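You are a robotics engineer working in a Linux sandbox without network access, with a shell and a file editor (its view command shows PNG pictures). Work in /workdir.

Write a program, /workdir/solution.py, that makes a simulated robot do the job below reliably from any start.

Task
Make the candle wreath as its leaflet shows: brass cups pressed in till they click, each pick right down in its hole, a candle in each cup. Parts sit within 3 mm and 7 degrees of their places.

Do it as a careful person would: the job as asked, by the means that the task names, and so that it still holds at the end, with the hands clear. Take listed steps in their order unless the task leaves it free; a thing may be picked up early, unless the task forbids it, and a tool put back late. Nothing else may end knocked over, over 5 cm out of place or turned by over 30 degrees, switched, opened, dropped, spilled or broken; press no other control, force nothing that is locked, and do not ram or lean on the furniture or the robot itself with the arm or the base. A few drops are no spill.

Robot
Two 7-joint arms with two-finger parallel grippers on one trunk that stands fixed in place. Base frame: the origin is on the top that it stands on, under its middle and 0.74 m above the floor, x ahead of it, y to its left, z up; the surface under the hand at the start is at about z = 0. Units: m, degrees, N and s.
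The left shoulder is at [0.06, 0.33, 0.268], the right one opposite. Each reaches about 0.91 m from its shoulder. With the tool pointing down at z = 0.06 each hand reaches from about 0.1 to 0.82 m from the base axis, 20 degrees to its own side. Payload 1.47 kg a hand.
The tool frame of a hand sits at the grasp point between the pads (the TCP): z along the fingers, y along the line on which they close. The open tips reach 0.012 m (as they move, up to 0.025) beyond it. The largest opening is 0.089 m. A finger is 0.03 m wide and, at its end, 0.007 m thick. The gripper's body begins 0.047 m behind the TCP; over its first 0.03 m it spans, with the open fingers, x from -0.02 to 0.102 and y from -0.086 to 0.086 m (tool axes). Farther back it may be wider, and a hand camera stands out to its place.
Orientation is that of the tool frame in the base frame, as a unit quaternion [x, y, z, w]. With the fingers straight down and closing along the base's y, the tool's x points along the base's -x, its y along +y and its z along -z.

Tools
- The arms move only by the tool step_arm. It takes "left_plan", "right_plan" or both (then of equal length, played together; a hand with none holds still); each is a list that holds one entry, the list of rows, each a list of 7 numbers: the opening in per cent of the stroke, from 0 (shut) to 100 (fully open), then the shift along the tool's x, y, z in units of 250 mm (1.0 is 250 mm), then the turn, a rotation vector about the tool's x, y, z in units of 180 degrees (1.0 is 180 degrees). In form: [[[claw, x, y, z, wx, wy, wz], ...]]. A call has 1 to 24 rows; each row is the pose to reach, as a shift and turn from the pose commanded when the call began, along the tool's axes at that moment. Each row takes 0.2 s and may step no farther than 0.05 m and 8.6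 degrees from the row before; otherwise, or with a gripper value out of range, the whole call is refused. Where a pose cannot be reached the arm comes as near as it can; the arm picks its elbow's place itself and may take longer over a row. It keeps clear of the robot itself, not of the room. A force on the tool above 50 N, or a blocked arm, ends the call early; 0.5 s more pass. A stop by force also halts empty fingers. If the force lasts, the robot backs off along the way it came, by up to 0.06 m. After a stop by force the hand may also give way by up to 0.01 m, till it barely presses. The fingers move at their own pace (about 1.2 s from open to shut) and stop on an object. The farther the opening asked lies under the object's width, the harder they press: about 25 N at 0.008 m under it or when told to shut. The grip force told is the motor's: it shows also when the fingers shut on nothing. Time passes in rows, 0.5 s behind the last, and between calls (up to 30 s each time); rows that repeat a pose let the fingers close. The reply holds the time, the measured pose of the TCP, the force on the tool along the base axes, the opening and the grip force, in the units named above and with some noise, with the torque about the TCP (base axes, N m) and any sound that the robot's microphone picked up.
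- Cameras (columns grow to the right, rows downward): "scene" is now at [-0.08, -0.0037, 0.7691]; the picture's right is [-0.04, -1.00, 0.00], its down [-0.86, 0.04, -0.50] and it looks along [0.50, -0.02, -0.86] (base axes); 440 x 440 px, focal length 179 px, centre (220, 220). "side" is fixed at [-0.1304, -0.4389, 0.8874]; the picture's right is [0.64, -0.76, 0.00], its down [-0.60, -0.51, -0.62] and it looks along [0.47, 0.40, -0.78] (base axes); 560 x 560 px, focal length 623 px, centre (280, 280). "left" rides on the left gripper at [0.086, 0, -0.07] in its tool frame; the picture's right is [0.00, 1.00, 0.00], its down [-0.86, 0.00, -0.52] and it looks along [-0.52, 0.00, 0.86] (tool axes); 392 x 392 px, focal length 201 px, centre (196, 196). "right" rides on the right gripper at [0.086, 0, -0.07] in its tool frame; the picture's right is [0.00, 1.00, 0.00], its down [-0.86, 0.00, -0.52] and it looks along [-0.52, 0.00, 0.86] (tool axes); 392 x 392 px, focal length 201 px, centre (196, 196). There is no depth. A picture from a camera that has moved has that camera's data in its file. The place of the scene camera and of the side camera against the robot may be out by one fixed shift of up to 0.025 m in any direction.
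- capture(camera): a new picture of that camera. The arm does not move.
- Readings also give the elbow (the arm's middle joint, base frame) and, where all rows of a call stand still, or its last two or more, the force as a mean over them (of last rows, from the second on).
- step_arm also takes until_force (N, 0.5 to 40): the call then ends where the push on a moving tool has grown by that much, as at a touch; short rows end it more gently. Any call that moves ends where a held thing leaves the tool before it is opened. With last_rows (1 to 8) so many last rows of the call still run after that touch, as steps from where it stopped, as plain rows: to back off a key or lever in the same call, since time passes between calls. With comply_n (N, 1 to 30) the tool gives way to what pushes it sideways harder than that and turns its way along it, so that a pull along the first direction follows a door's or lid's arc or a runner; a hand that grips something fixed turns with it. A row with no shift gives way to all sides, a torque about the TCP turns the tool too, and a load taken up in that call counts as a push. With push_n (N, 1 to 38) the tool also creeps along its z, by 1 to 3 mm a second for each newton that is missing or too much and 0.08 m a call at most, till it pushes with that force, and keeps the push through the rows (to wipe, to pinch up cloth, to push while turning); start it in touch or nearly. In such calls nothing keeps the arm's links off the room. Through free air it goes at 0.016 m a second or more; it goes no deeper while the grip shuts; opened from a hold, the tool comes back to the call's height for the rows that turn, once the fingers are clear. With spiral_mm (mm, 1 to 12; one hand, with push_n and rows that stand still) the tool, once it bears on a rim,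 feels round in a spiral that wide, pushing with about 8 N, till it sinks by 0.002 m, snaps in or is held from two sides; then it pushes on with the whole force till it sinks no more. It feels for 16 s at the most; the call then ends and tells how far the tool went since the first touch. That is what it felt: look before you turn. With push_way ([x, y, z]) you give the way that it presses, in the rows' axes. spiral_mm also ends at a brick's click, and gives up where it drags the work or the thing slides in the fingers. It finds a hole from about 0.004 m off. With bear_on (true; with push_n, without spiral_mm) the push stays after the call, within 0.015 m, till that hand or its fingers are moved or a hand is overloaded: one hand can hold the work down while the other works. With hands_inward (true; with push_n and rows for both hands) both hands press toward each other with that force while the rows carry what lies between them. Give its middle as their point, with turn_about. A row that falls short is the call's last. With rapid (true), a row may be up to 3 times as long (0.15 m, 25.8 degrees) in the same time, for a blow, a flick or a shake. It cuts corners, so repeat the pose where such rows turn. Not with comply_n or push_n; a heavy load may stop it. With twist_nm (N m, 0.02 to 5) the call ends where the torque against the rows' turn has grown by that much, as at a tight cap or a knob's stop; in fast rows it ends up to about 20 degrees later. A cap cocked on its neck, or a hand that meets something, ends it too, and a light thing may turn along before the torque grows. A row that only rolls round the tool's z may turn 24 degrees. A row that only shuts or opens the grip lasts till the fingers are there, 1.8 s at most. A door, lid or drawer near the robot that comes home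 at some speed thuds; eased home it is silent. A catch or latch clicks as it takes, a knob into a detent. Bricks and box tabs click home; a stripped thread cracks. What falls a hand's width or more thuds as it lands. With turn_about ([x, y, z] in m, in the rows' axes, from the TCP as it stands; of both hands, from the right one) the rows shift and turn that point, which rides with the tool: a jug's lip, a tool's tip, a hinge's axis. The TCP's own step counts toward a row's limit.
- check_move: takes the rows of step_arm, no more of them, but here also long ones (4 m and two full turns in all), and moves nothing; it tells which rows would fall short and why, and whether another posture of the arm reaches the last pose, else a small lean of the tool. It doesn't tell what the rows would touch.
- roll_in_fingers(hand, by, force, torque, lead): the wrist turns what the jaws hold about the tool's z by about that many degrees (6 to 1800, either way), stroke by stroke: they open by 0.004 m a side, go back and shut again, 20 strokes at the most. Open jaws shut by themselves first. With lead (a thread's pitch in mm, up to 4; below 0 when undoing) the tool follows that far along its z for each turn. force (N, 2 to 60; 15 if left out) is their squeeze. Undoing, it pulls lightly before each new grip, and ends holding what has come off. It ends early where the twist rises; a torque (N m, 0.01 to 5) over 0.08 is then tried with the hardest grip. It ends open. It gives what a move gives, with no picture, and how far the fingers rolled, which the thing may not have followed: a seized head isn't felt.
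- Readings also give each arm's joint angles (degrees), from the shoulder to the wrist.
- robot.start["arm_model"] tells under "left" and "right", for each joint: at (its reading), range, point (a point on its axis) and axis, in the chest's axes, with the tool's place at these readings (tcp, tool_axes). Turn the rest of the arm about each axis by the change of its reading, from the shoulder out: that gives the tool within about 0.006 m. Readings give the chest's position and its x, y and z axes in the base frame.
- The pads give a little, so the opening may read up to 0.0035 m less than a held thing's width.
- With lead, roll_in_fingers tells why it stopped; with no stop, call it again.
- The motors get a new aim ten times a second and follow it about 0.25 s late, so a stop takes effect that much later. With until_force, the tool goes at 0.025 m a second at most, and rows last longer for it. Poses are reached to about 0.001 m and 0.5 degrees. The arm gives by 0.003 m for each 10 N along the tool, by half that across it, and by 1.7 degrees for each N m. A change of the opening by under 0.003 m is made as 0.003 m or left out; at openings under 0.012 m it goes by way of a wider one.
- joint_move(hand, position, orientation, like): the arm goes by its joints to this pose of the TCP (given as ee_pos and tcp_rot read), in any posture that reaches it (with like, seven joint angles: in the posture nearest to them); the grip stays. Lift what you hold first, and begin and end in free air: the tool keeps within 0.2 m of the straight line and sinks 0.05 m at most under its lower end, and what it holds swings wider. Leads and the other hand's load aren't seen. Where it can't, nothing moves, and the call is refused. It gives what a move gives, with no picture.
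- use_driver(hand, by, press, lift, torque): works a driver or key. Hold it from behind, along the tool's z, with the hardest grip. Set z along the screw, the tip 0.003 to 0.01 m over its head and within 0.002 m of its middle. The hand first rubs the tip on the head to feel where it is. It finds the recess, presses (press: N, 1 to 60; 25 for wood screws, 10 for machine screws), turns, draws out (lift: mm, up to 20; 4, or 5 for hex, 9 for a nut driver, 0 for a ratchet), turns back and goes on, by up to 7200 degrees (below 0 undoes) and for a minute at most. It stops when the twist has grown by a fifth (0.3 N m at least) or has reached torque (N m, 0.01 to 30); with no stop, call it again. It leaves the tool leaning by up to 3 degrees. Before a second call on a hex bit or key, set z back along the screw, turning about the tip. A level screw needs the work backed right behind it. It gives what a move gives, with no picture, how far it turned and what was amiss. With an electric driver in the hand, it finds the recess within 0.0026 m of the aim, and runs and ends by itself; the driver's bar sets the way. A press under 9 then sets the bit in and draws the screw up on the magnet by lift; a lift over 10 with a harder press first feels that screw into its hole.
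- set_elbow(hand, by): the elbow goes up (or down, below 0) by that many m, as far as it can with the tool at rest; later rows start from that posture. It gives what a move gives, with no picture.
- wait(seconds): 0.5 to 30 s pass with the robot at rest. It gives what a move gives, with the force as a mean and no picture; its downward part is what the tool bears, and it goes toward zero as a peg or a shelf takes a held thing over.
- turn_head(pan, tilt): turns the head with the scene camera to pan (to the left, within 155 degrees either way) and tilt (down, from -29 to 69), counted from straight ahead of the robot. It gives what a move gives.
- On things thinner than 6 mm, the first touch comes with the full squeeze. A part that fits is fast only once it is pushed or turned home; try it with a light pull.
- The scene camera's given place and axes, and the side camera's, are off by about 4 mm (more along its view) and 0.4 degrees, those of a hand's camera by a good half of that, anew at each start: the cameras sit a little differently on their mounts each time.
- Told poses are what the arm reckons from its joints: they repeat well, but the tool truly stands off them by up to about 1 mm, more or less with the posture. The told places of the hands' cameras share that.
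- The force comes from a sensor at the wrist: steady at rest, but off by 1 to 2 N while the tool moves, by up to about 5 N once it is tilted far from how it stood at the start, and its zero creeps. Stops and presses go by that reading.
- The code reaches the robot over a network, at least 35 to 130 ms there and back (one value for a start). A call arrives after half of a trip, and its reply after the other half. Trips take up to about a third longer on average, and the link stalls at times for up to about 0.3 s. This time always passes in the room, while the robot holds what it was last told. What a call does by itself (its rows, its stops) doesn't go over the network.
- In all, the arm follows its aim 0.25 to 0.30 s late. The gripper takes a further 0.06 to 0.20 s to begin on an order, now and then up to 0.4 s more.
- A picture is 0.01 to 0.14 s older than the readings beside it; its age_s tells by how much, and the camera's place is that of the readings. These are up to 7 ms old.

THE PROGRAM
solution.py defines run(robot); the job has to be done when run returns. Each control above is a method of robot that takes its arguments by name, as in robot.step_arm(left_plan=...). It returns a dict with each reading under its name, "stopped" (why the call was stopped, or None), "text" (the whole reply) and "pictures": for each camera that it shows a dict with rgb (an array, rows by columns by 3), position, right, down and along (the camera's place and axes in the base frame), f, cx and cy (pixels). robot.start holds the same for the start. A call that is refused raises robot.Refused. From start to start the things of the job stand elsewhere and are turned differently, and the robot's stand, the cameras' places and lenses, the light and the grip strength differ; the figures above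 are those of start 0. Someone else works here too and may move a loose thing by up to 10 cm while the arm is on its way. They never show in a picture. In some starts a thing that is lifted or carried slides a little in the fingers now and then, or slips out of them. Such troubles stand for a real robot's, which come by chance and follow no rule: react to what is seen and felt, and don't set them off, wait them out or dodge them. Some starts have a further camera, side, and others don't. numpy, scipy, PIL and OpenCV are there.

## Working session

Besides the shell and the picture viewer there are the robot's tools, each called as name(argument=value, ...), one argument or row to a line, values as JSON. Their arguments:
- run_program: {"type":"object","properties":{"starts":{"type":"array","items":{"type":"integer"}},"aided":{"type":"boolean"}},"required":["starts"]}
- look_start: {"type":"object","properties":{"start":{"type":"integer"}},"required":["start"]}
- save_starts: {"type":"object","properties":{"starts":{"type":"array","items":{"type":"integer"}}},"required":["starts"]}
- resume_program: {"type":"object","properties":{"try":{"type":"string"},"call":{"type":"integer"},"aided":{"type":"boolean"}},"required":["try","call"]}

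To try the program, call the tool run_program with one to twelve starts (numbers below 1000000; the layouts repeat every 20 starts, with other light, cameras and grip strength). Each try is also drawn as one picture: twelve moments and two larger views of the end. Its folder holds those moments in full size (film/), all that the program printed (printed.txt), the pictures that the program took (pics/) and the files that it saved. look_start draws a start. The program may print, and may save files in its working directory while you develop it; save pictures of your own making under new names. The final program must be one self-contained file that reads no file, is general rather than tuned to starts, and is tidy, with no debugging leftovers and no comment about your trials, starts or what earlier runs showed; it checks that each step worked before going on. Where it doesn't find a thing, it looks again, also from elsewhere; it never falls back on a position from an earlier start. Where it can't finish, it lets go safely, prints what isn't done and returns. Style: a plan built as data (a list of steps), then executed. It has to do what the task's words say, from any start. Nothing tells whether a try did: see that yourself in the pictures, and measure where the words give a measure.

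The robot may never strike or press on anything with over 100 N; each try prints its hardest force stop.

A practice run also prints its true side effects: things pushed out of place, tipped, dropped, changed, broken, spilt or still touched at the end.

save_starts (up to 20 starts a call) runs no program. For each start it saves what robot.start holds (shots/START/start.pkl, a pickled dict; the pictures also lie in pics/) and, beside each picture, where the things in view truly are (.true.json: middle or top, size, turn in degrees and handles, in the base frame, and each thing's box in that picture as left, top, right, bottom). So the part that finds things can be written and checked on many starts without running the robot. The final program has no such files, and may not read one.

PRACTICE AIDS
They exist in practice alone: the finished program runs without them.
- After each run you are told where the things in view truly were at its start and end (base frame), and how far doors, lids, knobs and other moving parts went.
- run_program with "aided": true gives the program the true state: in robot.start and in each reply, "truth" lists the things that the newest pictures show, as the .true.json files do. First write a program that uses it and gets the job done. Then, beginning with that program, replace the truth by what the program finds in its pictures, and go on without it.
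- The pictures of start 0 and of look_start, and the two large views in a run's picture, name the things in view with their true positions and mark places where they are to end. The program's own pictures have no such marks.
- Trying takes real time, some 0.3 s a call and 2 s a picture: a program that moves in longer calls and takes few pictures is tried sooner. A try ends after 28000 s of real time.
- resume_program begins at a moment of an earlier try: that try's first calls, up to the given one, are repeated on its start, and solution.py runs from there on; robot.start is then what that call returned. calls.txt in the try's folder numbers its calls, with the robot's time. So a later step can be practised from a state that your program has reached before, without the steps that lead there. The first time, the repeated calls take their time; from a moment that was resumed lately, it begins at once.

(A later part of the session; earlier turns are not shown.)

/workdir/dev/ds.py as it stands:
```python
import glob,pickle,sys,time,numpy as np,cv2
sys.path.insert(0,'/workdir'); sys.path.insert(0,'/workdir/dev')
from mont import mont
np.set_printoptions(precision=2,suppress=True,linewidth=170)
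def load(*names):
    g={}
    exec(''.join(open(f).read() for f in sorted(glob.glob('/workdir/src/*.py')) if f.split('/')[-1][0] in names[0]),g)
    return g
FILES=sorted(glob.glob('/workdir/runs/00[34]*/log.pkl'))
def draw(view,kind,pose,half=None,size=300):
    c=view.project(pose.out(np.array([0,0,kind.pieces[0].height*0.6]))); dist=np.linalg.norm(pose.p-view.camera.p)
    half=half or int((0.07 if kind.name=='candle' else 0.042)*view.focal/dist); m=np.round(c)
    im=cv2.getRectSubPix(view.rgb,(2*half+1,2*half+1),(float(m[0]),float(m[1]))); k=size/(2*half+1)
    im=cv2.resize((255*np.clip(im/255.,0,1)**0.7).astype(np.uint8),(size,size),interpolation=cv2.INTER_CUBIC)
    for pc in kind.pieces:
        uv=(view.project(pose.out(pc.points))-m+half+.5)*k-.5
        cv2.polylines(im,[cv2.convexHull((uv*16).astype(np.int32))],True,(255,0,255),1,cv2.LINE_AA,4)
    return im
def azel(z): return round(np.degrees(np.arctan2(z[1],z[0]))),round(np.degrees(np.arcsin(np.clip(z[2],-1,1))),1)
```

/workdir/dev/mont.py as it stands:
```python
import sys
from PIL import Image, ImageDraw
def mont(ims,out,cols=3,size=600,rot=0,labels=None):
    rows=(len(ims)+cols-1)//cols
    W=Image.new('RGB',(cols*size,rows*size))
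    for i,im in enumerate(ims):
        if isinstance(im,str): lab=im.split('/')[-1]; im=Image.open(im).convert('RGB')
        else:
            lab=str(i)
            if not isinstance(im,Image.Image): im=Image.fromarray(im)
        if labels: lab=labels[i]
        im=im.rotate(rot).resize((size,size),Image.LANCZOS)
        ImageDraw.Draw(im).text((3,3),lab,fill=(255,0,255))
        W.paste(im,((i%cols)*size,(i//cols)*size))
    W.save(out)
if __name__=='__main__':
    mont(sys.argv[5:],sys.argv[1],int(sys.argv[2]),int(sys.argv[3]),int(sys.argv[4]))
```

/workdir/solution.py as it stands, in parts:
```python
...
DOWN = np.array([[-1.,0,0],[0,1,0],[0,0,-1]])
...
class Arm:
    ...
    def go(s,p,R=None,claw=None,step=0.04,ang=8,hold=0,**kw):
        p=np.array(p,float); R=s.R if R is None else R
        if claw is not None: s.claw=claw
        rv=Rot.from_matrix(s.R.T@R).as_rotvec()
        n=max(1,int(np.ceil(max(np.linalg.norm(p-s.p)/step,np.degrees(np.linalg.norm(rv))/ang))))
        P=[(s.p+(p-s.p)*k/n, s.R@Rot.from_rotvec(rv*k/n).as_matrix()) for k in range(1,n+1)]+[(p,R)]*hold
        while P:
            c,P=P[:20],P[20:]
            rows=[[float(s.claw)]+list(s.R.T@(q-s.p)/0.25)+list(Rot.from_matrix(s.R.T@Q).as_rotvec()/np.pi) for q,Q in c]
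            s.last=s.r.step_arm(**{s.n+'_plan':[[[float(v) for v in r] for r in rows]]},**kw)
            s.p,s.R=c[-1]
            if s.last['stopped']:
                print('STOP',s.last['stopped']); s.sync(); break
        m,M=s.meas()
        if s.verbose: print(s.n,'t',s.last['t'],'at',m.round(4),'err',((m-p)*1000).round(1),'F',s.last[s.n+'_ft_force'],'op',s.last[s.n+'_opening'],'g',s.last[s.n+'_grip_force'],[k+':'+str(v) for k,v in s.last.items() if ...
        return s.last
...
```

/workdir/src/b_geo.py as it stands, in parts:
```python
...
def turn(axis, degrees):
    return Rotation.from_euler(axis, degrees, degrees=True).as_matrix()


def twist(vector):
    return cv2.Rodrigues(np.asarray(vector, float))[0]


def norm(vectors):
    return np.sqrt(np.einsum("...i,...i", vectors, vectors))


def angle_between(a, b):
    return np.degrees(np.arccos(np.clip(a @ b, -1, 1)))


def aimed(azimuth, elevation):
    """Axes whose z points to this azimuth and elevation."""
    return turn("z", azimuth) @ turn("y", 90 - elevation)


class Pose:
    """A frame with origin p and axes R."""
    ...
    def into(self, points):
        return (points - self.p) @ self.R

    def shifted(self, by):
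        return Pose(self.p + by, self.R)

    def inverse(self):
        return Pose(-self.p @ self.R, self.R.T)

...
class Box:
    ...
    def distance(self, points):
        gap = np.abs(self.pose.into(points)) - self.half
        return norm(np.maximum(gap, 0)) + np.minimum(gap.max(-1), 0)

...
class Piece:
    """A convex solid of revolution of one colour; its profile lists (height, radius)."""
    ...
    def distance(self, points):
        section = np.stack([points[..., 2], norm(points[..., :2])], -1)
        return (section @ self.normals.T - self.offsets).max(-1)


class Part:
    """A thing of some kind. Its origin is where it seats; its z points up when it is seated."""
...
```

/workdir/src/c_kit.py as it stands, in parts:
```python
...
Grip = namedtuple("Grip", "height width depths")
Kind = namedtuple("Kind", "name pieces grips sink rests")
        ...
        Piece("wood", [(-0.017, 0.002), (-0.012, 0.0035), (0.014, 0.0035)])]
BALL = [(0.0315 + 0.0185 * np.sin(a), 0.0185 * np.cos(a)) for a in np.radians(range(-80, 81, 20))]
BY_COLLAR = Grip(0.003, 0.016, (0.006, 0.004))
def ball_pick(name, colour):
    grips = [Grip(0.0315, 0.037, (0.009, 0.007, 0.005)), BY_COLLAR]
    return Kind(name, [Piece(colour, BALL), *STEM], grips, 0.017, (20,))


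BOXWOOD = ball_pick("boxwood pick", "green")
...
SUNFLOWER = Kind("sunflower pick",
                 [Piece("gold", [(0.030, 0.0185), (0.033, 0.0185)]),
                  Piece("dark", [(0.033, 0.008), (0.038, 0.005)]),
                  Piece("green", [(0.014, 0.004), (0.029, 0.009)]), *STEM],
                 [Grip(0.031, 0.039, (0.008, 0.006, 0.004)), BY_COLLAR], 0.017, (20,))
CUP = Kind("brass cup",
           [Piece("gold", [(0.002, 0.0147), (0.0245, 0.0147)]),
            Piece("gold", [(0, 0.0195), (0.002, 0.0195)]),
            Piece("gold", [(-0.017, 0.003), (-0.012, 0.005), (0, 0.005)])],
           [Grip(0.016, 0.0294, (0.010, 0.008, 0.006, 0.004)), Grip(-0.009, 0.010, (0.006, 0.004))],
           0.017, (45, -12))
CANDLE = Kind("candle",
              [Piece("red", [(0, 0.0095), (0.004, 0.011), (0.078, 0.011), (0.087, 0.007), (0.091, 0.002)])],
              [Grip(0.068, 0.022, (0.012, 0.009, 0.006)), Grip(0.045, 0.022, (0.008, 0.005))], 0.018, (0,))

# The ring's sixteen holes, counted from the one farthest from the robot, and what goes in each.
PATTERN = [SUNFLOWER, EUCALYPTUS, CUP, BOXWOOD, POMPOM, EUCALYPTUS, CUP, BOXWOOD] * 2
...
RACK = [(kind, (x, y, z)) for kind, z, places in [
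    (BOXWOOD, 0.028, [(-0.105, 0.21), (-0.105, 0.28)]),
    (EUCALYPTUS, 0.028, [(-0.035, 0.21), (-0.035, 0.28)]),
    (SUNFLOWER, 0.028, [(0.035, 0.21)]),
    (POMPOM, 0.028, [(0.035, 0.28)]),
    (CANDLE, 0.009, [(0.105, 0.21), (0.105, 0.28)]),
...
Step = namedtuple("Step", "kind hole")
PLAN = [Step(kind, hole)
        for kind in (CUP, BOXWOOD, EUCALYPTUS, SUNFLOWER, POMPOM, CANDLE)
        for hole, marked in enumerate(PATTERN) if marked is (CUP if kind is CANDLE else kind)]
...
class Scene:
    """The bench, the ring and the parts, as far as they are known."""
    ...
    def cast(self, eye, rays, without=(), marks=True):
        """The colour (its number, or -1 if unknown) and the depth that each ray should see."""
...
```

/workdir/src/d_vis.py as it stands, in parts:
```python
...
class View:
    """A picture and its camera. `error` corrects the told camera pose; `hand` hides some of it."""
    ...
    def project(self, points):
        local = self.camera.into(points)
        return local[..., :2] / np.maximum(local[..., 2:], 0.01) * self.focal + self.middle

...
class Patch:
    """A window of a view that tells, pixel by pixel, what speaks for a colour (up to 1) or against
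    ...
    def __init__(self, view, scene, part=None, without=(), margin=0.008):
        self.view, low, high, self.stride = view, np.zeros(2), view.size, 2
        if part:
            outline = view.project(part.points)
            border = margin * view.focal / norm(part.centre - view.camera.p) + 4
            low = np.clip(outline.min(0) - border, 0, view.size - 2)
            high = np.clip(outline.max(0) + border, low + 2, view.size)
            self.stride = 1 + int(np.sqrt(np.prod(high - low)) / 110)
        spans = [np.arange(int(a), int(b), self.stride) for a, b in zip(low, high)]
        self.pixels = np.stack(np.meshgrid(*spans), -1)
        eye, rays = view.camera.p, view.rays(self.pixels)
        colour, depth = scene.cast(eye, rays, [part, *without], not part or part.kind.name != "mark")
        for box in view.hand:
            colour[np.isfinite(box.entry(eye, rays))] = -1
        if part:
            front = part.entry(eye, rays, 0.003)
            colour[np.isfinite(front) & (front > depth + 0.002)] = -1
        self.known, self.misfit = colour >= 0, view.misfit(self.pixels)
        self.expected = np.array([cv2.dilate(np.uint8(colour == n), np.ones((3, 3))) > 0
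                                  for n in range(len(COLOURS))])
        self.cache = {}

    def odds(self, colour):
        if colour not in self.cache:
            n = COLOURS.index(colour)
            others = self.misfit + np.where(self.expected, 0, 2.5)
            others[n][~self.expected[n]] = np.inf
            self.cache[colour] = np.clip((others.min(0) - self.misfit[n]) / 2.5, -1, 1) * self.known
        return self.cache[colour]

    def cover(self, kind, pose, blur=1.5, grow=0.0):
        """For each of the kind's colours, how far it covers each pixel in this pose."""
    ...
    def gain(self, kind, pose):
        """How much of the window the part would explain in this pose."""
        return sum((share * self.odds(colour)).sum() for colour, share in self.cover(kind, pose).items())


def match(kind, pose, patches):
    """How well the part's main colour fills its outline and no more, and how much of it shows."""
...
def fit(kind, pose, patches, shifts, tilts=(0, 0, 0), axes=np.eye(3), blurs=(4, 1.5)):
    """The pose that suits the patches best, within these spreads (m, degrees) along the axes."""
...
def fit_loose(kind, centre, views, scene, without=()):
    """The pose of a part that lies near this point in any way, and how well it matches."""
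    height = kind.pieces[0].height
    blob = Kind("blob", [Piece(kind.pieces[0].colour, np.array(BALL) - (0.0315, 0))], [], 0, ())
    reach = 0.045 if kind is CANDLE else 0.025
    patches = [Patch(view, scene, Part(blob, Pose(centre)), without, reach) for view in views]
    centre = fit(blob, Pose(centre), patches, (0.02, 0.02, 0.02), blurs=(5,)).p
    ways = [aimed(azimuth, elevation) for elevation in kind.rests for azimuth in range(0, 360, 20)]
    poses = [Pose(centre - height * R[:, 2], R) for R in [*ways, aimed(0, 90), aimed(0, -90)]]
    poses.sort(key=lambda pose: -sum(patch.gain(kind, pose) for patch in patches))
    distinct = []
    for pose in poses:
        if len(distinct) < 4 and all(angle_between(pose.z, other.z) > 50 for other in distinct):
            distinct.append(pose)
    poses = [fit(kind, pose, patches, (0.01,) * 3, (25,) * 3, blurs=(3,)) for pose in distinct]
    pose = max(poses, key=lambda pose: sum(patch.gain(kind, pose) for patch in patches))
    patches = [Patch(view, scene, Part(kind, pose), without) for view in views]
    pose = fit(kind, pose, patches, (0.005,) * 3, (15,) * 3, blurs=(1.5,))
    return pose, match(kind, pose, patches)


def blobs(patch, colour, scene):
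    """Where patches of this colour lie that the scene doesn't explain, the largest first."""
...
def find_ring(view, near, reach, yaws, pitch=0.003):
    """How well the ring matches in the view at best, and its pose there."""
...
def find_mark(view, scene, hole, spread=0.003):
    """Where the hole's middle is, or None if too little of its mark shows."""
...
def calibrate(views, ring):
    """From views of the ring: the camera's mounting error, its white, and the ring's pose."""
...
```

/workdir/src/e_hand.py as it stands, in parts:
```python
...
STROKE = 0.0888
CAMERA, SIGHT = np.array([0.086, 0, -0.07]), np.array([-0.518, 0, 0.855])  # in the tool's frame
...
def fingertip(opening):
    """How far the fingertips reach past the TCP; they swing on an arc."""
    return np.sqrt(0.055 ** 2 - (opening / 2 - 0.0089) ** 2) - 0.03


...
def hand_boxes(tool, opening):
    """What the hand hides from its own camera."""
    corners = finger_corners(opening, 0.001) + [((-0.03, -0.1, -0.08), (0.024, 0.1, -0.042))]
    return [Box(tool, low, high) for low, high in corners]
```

View /workdir/v/a.png

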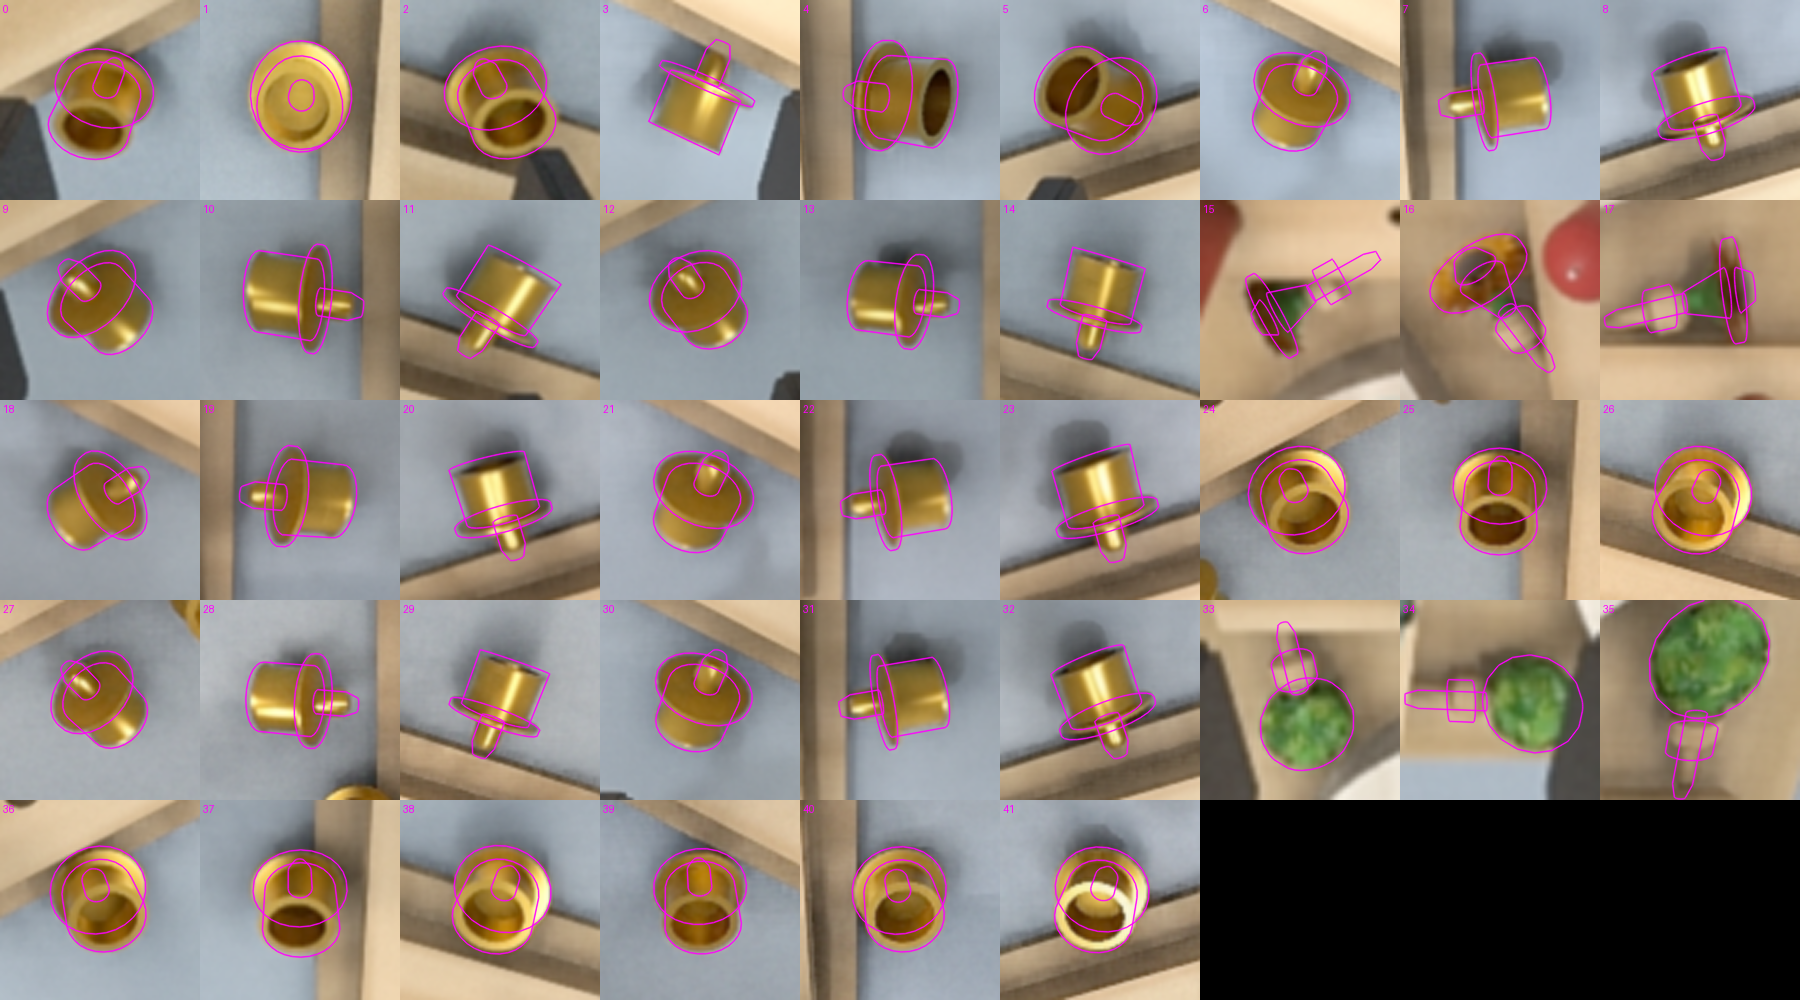

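```bash
cd /workdir; cat > dev/t16.py <<'E'
from ds import *
globals().update(G:=load('abcde'))
from scipy.optimize import minimize
def cup(x):
    fr,ft,br,bh,pl,pr=x*1e-3
    return CUP._replace(pieces=[Piece("gold",[(ft,br),(bh,br)]),Piece("gold",[(0,fr),(ft,fr)]),Piece("gold",[(-pl,pr*0.6),(-pl+0.005,pr),(0,pr)])])
items=[]; ims=[]
for f in FILES:
  D=pickle.load(open(f,'rb')); C=D['C']
  for h,s in (('left',1),('right',-1)):
    e,w,p,R=D['cal2'][h]; sc=Scene(Pose(p,R))
    V={tag:[View(l['pic'],e,w,hand_boxes(Pose(l['p'],l['R']),STROKE)) for l in D['log'] if l['tag']==tag and l['hand']==h] for tag in ('rack','cups')}
    n=0
    for kind,q in RACK:
        part=Part(kind,Pose(sc.bench.out(np.array(q)*(1,s,1))),'racked')
        if match(kind,part.pose,[Patch(V['rack'][0],sc,part)]).score>0.5:
            sc.parts.append(part)
            if kind is CUP: n+=1; items.append([part.pose,[Patch(v,sc,part) for v in V['cups']],sc,'rack',C])
            else:
                o=fit(kind,part.pose,[Patch(v,sc,part) for v in V['rack']],(0.003,)*3); 
                if f==FILES[1]: print(kind.name,(o.p-part.pose.p)*1e3)
    for i in range(2-n):
        B=[b for v in V['rack'][:1] for b in blobs(Patch(v,sc),'gold',sc) if s*(b[1]-C[1])>0.3]
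        pose,m=fit_loose(CUP,B[0],V['cups'],sc); part=Part(CUP,pose); sc.parts.append(part)
        items.append([pose,[Patch(v,sc,part) for v in V['cups']],sc,'loose',C])
        if abs(pose.z[2])>0.3: ims+=[draw(v,CUP,pose,size=200) for v in V['cups']]
mont(ims[:45],'v/a.png',10,180)
x=np.array([19.5,2,14.7,24.5,17,5])
for it in range(3):
    K=cup(x)
    for I in items: I[0]=fit(K,I[0],I[1],(0.005,)*3,(10,)*3,blurs=(1.5,))
    def res(x):
        K=cup(x); return np.concatenate([(np.sqrt(abs(P.odds('gold')))*(P.cover(K,I[0])['gold']-(P.odds('gold')>0))).ravel() for I in items for P in I[1]])
    x=least_squares(res,x,max_nfev=5,diff_step=1e-3).x; print(x)
for I in items: print(I[3],(I[0].p-I[4])*1e3,azel(I[0].z),'low %.1f'%(I[2].distance(Part(K,I[0]).points,I[2].parts).min()*1e3))
E
time python dev/t16.py
```

```text
boxwood pick [-0.86  0.26 -1.34]
boxwood pick [-0.75  0.37 -1.13]
eucalyptus pick [-1.26  0.06 -0.85]
eucalyptus pick [-1.27  0.32 -1.09]
sunflower pick [-0.82  0.34 -0.53]
pompom pick [-0.8   0.41 -0.89]
candle [-0.96 -0.09  3.12]
candle [-0.94  0.21  3.25]
boxwood pick [ 0.5   0.03 -1.01]
boxwood pick [ 0.31 -0.04 -0.96]
eucalyptus pick [ 0.11  0.27 -0.28]
eucalyptus pick [-0.17  0.08 -0.91]
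pompom pick [ 0.42 -0.01 -1.07]
candle [0.2  0.07 3.41]
candle [ 0.2  -0.24  3.32]
[18.77  1.14 14.05 23.35 13.55  5.2 ]
[18.9   0.37 13.96 22.92 13.04  5.43]
[19.01  0.01 13.91 22.66 13.2   5.46]
rack [-34.4  349.73  29.67] (-127, np.float64(89.3)) low -11.4
loose [ 80.   406.55  12.13] (-130, np.float64(87.7)) low -1.0
loose [  80.48 -412.09   13.4 ] (-90, np.float64(34.0)) low -2.2
loose [ -52.02 -411.67   18.98] (-89, np.float64(-10.5)) low 0.6
loose [ 81.   416.08  18.85] (84, np.float64(-11.7)) low 0.4
loose [-38.88 426.77  18.8 ] (93, np.float64(-12.1)) low 0.5
loose [  52.69 -419.42   18.68] (-99, np.float64(-12.8)) low 0.1
loose [ -60.3  -416.02   18.47] (-90, np.float64(-10.9)) low -0.1
loose [-44.14 409.51  12.83] (-99, np.float64(89.3)) low -0.2
loose [ 21.07 425.99  18.52] (91, np.float64(-12.1)) low -0.0
rack [  35.55 -349.88   30.28] (-159, np.float64(88.9)) low -10.8
loose [ -48.85 -414.96   18.69] (-86, np.float64(-10.4)) low 0.3
rack [ 35.99 350.12  29.73] (112, np.float64(89.1)) low -11.4
loose [-39.37 406.65  12.82] (-70, np.float64(88.4)) low -0.3
rack [ -35.03 -350.43   30.28] (-121, np.float64(89.5)) low -10.8
loose [  18.71 -417.8    13.4 ] (-54, np.float64(88.7)) low 0.3
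loose [-10.16 409.31  13.04] (-128, np.float64(87.8)) low -0.1
loose [ 92.1  412.5   13.37] (89, np.float64(34.8)) low -2.0
loose [  -7.63 -417.56   12.66] (158, np.float64(88.3)) low -0.5
loose [  89.62 -420.9    17.78] (-88, np.float64(-11.9)) low -0.7
loose [ 83.37 398.32  20.98] (48, np.float64(87.7)) low -0.2
loose [-83.28 426.17  19.1 ] (71, np.float64(-15.1)) low -0.2
loose [ -87.16 -418.83   12.71] (-148, np.float64(87.7)) low -0.4
loose [  62.53 -409.46   13.14] (91, np.float64(88.3)) low 0.0
loose [ -4.41 420.02  11.09] (78, np.float64(44.6)) low -2.3
loose [ 85.29 417.1   18.64] (90, np.float64(-11.5)) low 0.1
loose [  70.68 -417.1    12.86] (71, np.float64(88.6)) low -0.3
loose [ -65.73 -428.34   18.24] (-91, np.float64(-12.1)) low -0.0
loose [-74.14 405.68  13.16] (18, np.float64(89.7)) low -0.6
loose [ 81.72 422.57  18.25] (91, np.float64(-12.7)) low -0.4
rack [  35.38 -349.77   30.35] (-119, np.float64(89.1)) low -10.7
loose [ -33.04 -418.82   13.35] (141, np.float64(89.3)) low 0.3
real	1m52.074s
user	1m52.948s
sys	0m2.965s
```

View /workdir/v/a.png

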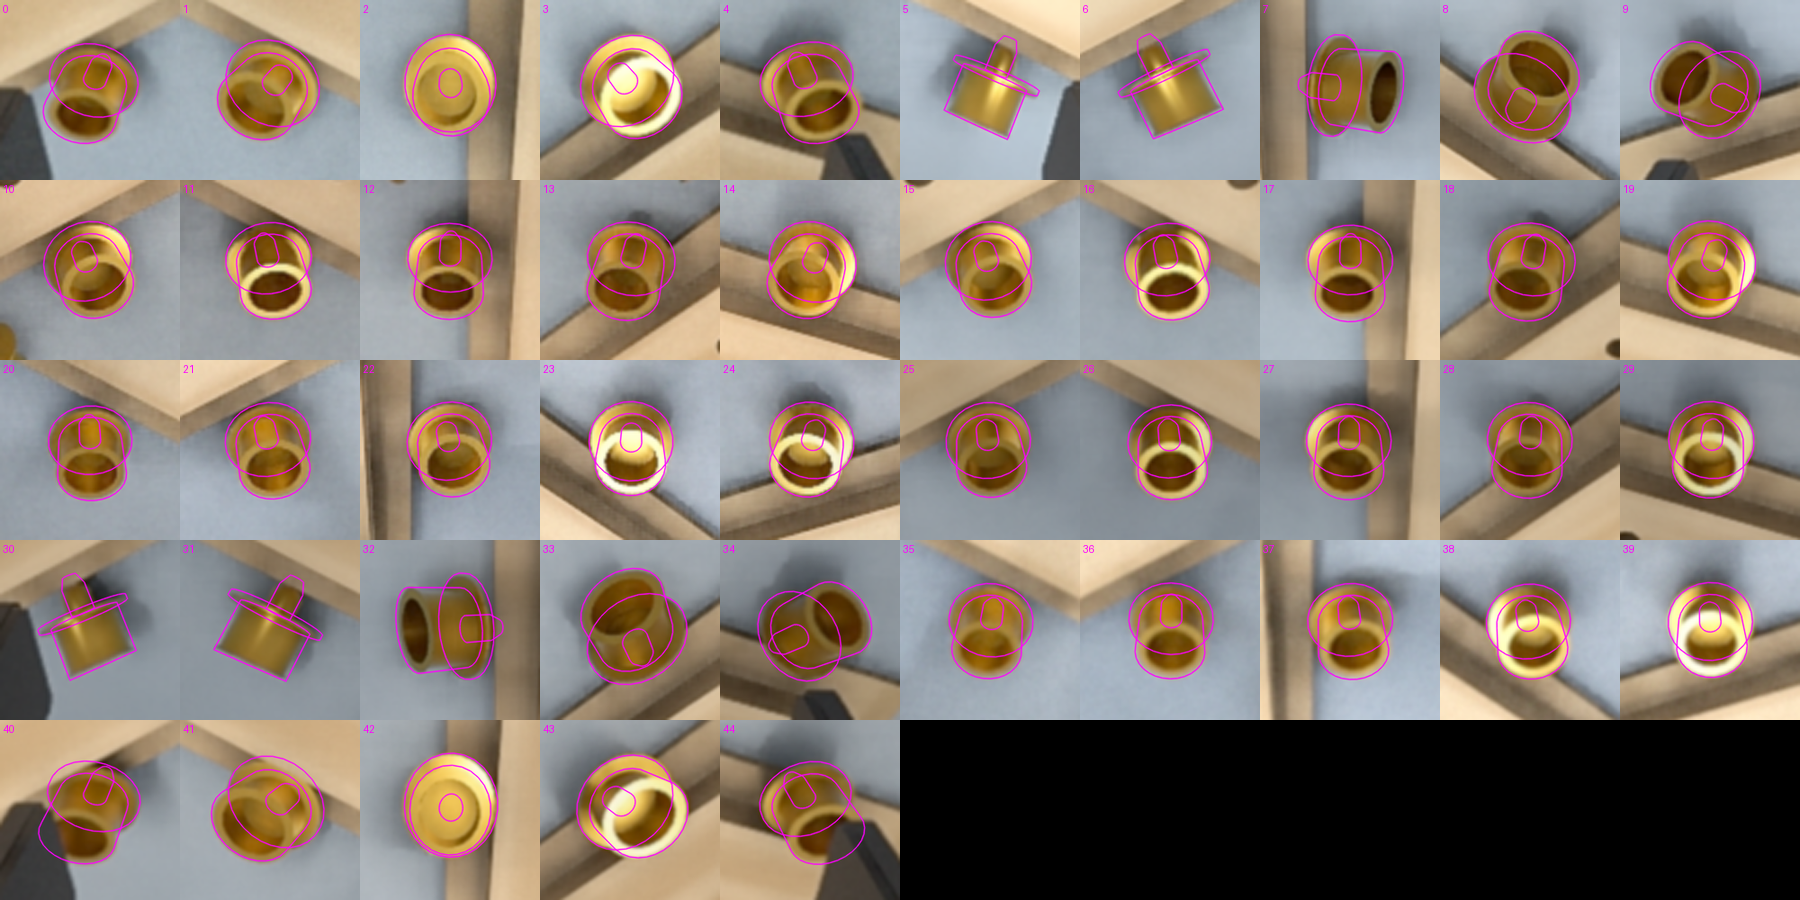

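```bash
cd /workdir; cat > dev/t17.py <<'E'
from ds import *
globals().update(G:=load('abcde'))
K=CUP._replace(pieces=[Piece("gold",[(0.002,0.0147),(0.0245,0.0147)]),Piece("gold",[(0,0.0195),(0.002,0.0195)]),Piece("gold",[(-0.012,0.0035),(-0.009,0.0055),(0,0.0055)])])
ims=[]
for f,h,p,az,el,idx in [(FILES[0],'right',(80.5,-411.6,13),-90,35,(0,1,2)),(FILES[1],'left',(81,416,18.8),84,-12,(1,2,4))]:
    D=pickle.load(open(f,'rb')); C=D['C']; e,w,p0,R=D['cal2'][h]; sc=Scene(Pose(p0,R))
    V=[View(l['pic'],e,w,hand_boxes(Pose(l['p'],l['R']),STROKE)) for l in D['log'] if l['tag']=='cups' and l['hand']==h]
    pose=Pose(C+np.array(p)/1e3,aimed(az,el)); pose=fit(K,pose,[Patch(v,sc,Part(K,pose)) for v in V],(0.005,)*3,(10,)*3); print((pose.p-C)*1e3,azel(pose.z))
    ims+=[draw(V[i],K,pose,size=500) for i in idx]
mont(ims,'v/a.png',3,500)
E
python dev/t17.py
```

```text
[  80.51 -411.31   12.59] (-91, np.float64(34.1))
[ 80.83 415.22  18.74] (84, np.float64(-11.9))
```

View /workdir/v/a.png

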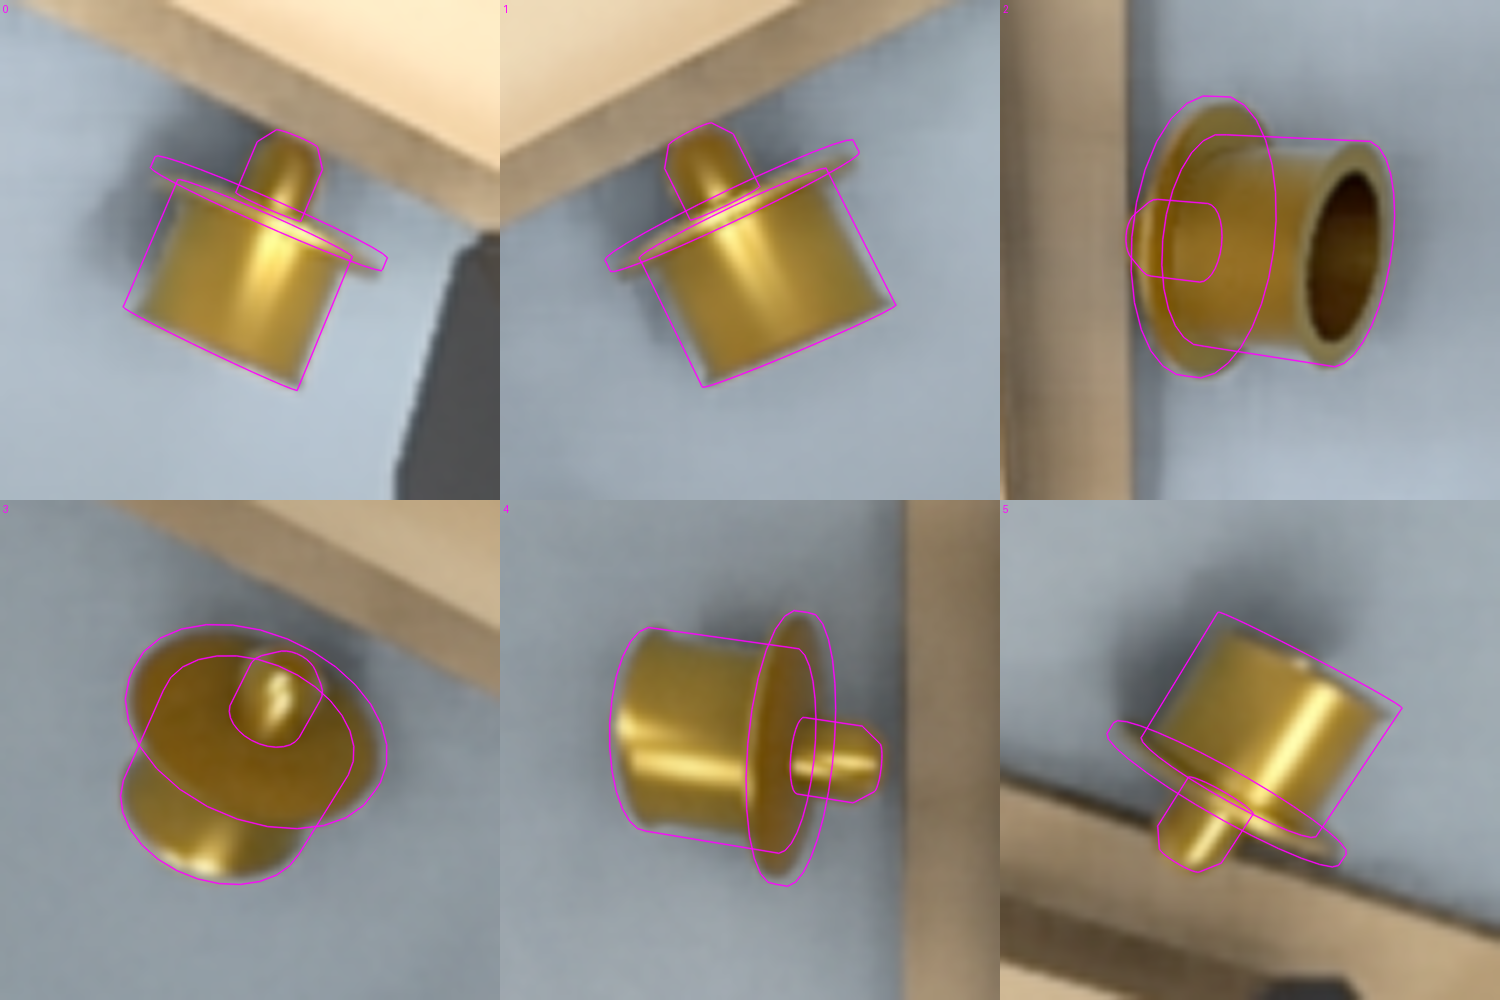

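```bash
cd /workdir; python - <<'E'
s=open('src/c_kit.py').read()
a=s.index('CUP = Kind('); b=s.index("# The ring's sixteen")
s=s[:a]+'''CUP = Kind("brass cup",
           [Piece("gold", [(0.002, 0.0144), (0.0242, 0.0144)]),
            Piece("gold", [(0.0005, 0.0192), (0.0025, 0.0192)]),
            Piece("gold", [(-0.0115, 0.003), (-0.008, 0.0052), (0.001, 0.0052)])],
           [Grip(0.016, 0.0294, (0.010, 0.008, 0.006, 0.004)), Grip(-0.007, 0.0104, (0.004,))],
           0.0115, (50, -12))
CANDLE = Kind("candle",
              [Piece("red", [(0, 0.0095), (0.004, 0.011), (0.081, 0.011), (0.089, 0.007), (0.092, 0.002)])],
              [Grip(0.068, 0.022, (0.012, 0.009, 0.006)), Grip(0.045, 0.022, (0.008, 0.005))], 0.018, (0,))

'''+s[b:]
s=s.replace('BALL = [(0.0315 + 0.0185 * np.sin(a), 0.0185 * np.cos(a))','BALL = [(0.031 + 0.0185 * np.sin(a), 0.0185 * np.cos(a))').replace('Grip(0.0315, 0.037','Grip(0.031, 0.037')
open('src/c_kit.py','w').write(s)
s=open('src/d_vis.py').read().replace('np.array(BALL) - (0.0315, 0)','np.array(BALL) - (0.031, 0)')
s=s.replace('''        for box in view.hand:
''','''        for box in view.hand:
''')
open('src/d_vis.py','w').write(s)
E
cat >> src/e_hand.py <<'E'
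def finger_balls(opening):
    """Points on the fingers, as balls (x, y, z, radius) in the tool's frame."""
    backs = [(0, 0), (0, 0.007), (0.009, 0), (0.009, 0.007), (0.019, 0), (0.019, 0.013),
             (0.028, 0.013), (0.036, 0), (0.036, 0.022), (0.048, 0.03)]
    return np.array([(x, side * (opening / 2 + out), fingertip(opening) - back, 0)
                     for side in (1, -1) for back, out in backs for x in (-0.015, -0.005, 0.005, 0.015)])


# The gripper's body, its camera and the wrist, each with a few millimetres to spare.
HAND_BALLS = np.array(
    [(0, y, -0.066, 0.027) for y in (-0.062, -0.031, 0, 0.031, 0.062)]
    + [(0.088, 0, -0.078, 0.036), (0.062, 0, -0.115, 0.032), (-0.048, 0, -0.125, 0.04),
       (0, 0.025, -0.105, 0.045), (0, -0.025, -0.105, 0.045)]
    + [(0, 0, z, 0.056) for z in (-0.15, -0.19, -0.23, -0.27)])


def placed(balls, pose):
    return np.column_stack([pose.out(balls[:, :3]), balls[:, 3]])


class Setback(Exception):
    """Something didn't go as planned; the step is tried anew."""


class Arm:
    """One arm: its kinematics, its moves and its camera."""

    def __init__(self, robot, name):
        self.robot, self.name, self.side = robot, name, 1 if name == "left" else -1
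        model, chest = robot.start["arm_model"][name], np.array(robot.start["chest position"])
        self.zero, self.limits = np.radians(model["at"]), np.radians(model["range"])
        self.points, self.axes = chest + model["point"], np.array(model["axis"])
        self.axes /= norm(self.axes)[:, None]
        self.end = Pose(chest + model["tcp"], Rotation.from_matrix(np.transpose(model["tool_axes"])).as_matrix())
        self.camera_error, self.white = np.zeros(6), 200.0
        self.part = self.hold = None  # the held part, and its pose in the tool's frame
        self.sounds = []
        self.read(robot.start)
        self.aim, self.jaws = self.tool, STROKE

    def chain(self, joints):
        """The tool's pose at these joint angles, and each joint's place and axis."""
        link, points, axes = Pose((0, 0, 0)), [], []
        for point, axis, angle in zip(self.points, self.axes, joints - self.zero):
            points.append(link.out(point))
            axes.append(link.R @ axis)
            rotation = twist(axis * angle)
            link = link @ Pose(point - rotation @ point, rotation)
        return link @ self.end, np.array(points), np.array(axes)

    def solve(self, pose):
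        """Joint angles with the elbow up that reach the pose well within all limits, or None."""
        wrist = pose.out((0, 0, -0.27)) - self.points[0]
        bearing, yaw = np.arctan2(wrist[1], wrist[0]), np.arctan2(-pose.R[0, 1], pose.R[1, 1])
        roll = self.side * (yaw - bearing) % (2 * np.pi) - np.pi
        joints = np.array([-self.side * bearing, 0, 0, 2.1, 0, 1.1, roll])
        for _ in range(40):
            tool, points, axes = self.chain(joints)
            error = np.concatenate([pose.p - tool.p, cv2.Rodrigues(pose.R @ tool.R.T)[0][:, 0]])
            if norm(error) < 3e-4:
                inside = np.all((joints > self.limits[:, 0] + 0.12) & (joints < self.limits[:, 1] - 0.12))
                return joints if inside and joints[5] > 0.25 and joints[3] > 0.5 else None
            slopes = np.vstack([np.cross(axes, tool.p - points).T, axes.T])
            slopes[:, 2] = 0
            change = slopes.T @ np.linalg.solve(slopes @ slopes.T + 1e-5 * np.eye(6), error)
            joints = joints + change * min(1, 0.4 / np.abs(change).max())
        return None

    def balls(self, joints):
        """The tool's pose at these joint angles, and balls that enclose the arm's links."""
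        tool, points, axes = self.chain(joints)
        back = axes[4] * np.sign(axes[4] @ (points[3] - points[4]))
        links = [(*points[2], 0.08), (*points[3], 0.12), (*points[4], 0.085)]
        links += [(*(points[4] + back * length), 0.07) for length in (0.08, 0.16, 0.24, 0.32)]
        return tool, np.array(links)

    def read(self, reply):
        def reading(key):
            return reply[f"{self.name}_{key}"]

        self.tool = Pose(reading("ee_pos"), Rotation.from_quat(reading("tcp_rot")).as_matrix())
        self.joints, self.opening = np.radians(reading("joint angles")), reading("opening")
        self.sounds.append(str(reply.get("heard", "")))
        if self.part:
            self.part.pose = self.tool @ self.hold
            if self.opening < self.width - 0.006:
                raise Setback(f"the {self.part.kind.name} left the fingers")
        return reply["stopped"] if "stopped" in reply else None

    def take(self, part):
        self.part, self.hold, self.width = part, self.tool.inverse() @ part.pose, self.opening
        part.state = "held"

    def jump(self, pose, joints):
        """Go to the pose by the joints."""
        reply = self.robot.joint_move(
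            hand=self.name, position=pose.p.tolist(), like=np.degrees(joints).tolist(),
            orientation=Rotation.from_matrix(pose.R).as_quat().tolist())
        self.aim = pose
        self.finish(reply)
        if norm(self.tool.p - pose.p) > 0.005:
            raise Setback(f"the {self.name} arm was stopped on its way")

    def line(self, pose, step=0.012, force=None):
        """Go straight to the pose, or till the push has grown by the force. True if it stopped."""
        shift = self.aim.into(pose.p)
        rotation = Rotation.from_matrix(self.aim.R.T @ pose.R).as_rotvec()
        count = int(np.clip(np.ceil(max(norm(shift) / step, norm(rotation) / 0.08)), 1, 24))
        rows = [[100 * self.jaws / STROKE, *(shift * n / count / 0.25), *(rotation * n / count / np.pi)]
                for n in range(1, count + 1)]
        options = {"until_force": force} if force else {}
        reply = self.robot.step_arm(**{f"{self.name}_plan": [np.array(rows).tolist()]}, **options)
        self.aim = pose
        return self.finish(reply)

    def finish(self, reply):
        try:
            return bool(self.read(reply))
        finally:
            if reply["stopped"]:
                self.aim = self.tool

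    def set_jaws(self, opening):
        if abs(opening - self.jaws) > 0.001:
            self.jaws = opening
            self.line(self.aim)

    def let_go(self, opening):
        self.part.state, self.part = "loose", None
        self.set_jaws(opening)

    def look(self):
        picture = self.robot.capture(camera=self.name)["pictures"][self.name]
        return View(picture, self.camera_error, self.white, hand_boxes(self.tool, self.opening))


E
cat > src/f_plan.py <<'E'
# ---------------------------------------------------------------------------------- planning

Grasp = namedtuple("Grasp", "tool width opening")
HOVER = 0.075  # how far the hand stands back before it takes or seats a part
MAX_LEAN, MAX_SKEW = 58, 42  # of the tool from plumb, and from the axis of a part to be seated
# Free places on the table, on the ring's left, where a part can be laid to be taken anew.
SPOTS = [(0.0, 0.49), (0.08, 0.49), (-0.08, 0.49), (0.24, 0.38), (0.2, 0.47), (-0.22, 0.14)]


class Planner:
    """Finds poses and ways that keep an arm clear of the scene and of the other arm."""

    def __init__(self, scene, arms):
        self.scene, self.arms = scene, arms

    def room(self, arm, balls, without=()):
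        """The least clearance of the balls, over their last but one axis."""
        other = self.arms[1 - self.arms.index(arm)]
        tool, links = other.balls(other.joints)
        theirs = np.vstack([links, placed(np.vstack([HAND_BALLS, (0, 0, -0.02, 0.07)]), tool)])
        distance = self.scene.distance(balls[..., :3], without)
        for ball in theirs:
            distance = np.minimum(distance, norm(balls[..., :3] - ball[:3]) - ball[3])
        return (distance - balls[..., 3]).min(-1)

    def posture_room(self, arm, joints, opening, without=(), load=None):
        """The clearance of the whole arm, with the points of its load, in each of these postures."""
        hand = np.vstack([HAND_BALLS, finger_balls(opening)])
        if load is not None:
            hand = np.vstack([hand, np.column_stack([load, np.zeros(len(load))])])
        balls = [np.vstack([links, placed(hand, tool)]) for tool, links in map(arm.balls, joints)]
        return self.room(arm, np.array(balls), without)

    def reaches(self, arm, poses, opening, margin, without=()):
        joints = []
        for pose in poses:
            joints.append(arm.solve(pose))
            if joints[-1] is None or np.abs(joints[-1] - joints[0]).max() > 1:
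                return False
        return self.posture_room(arm, joints, opening, without).min() > margin

    def route(self, arm, goal):
        """The lowest clear way to the goal, as (pose, joints) pairs."""
        load = arm.tool.into(arm.part.points[::3]) if arm.part else None
        top, ways = max(arm.tool.p[2], goal.p[2]), [[]]
        for height in (top, top + 0.03, top + 0.07, top + 0.14):
            over = [pose.shifted(UP * (height - pose.p[2])) for pose in (arm.tool, goal)]
            ways += [over[:1], over[1:], over]
        ways += [[*over[:1], self.home(arm)], [self.home(arm)], [over[0], self.home(arm), over[1]]]
        for way in ways:
            way = [pose for pose in way if min(norm(pose.p - arm.tool.p), norm(pose.p - goal.p)) > 0.004]
            joints = [arm.joints] + [arm.solve(pose) for pose in [*way, goal]]
            if any(angles is None for angles in joints):
                continue
            legs = [np.linspace(a, b, 3 + int(np.abs(b - a).max() / 0.05)) for a, b in zip(joints, joints[1:])]
            rooms = [self.posture_room(arm, leg, arm.opening, load=load) for leg in legs]
            if all(room.min() > min(0.015, room[0] - 0.002, room[-1] - 0.002) for room in rooms) \
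                    and all(room[-1] > 0.01 for room in rooms[:-1]):
                return list(zip([*way, goal], joints[1:]))
        raise Setback(f"no clear way for the {arm.name} arm")

    def home(self, arm):
        bench = self.scene.bench
        return bench @ Pose((0, arm.side * 0.38, 0.27), turn("z", arm.side * 180) @ DOWN)

    def viewpoint(self, arm, target, distance, yaw):
        """A pose, no nearer than the distance, in which the camera is aimed at the target."""
        axes = turn("z", yaw) @ DOWN
        for extra in (0, 0.03, 0.07, 0.12):
            pose = Pose(target - axes @ (CAMERA + SIGHT * (distance + extra)), axes)
            if self.reaches(arm, [pose], STROKE, 0.02):
                return pose
        return None

    def viewpoints(self, arm, target, without=(), count=3):
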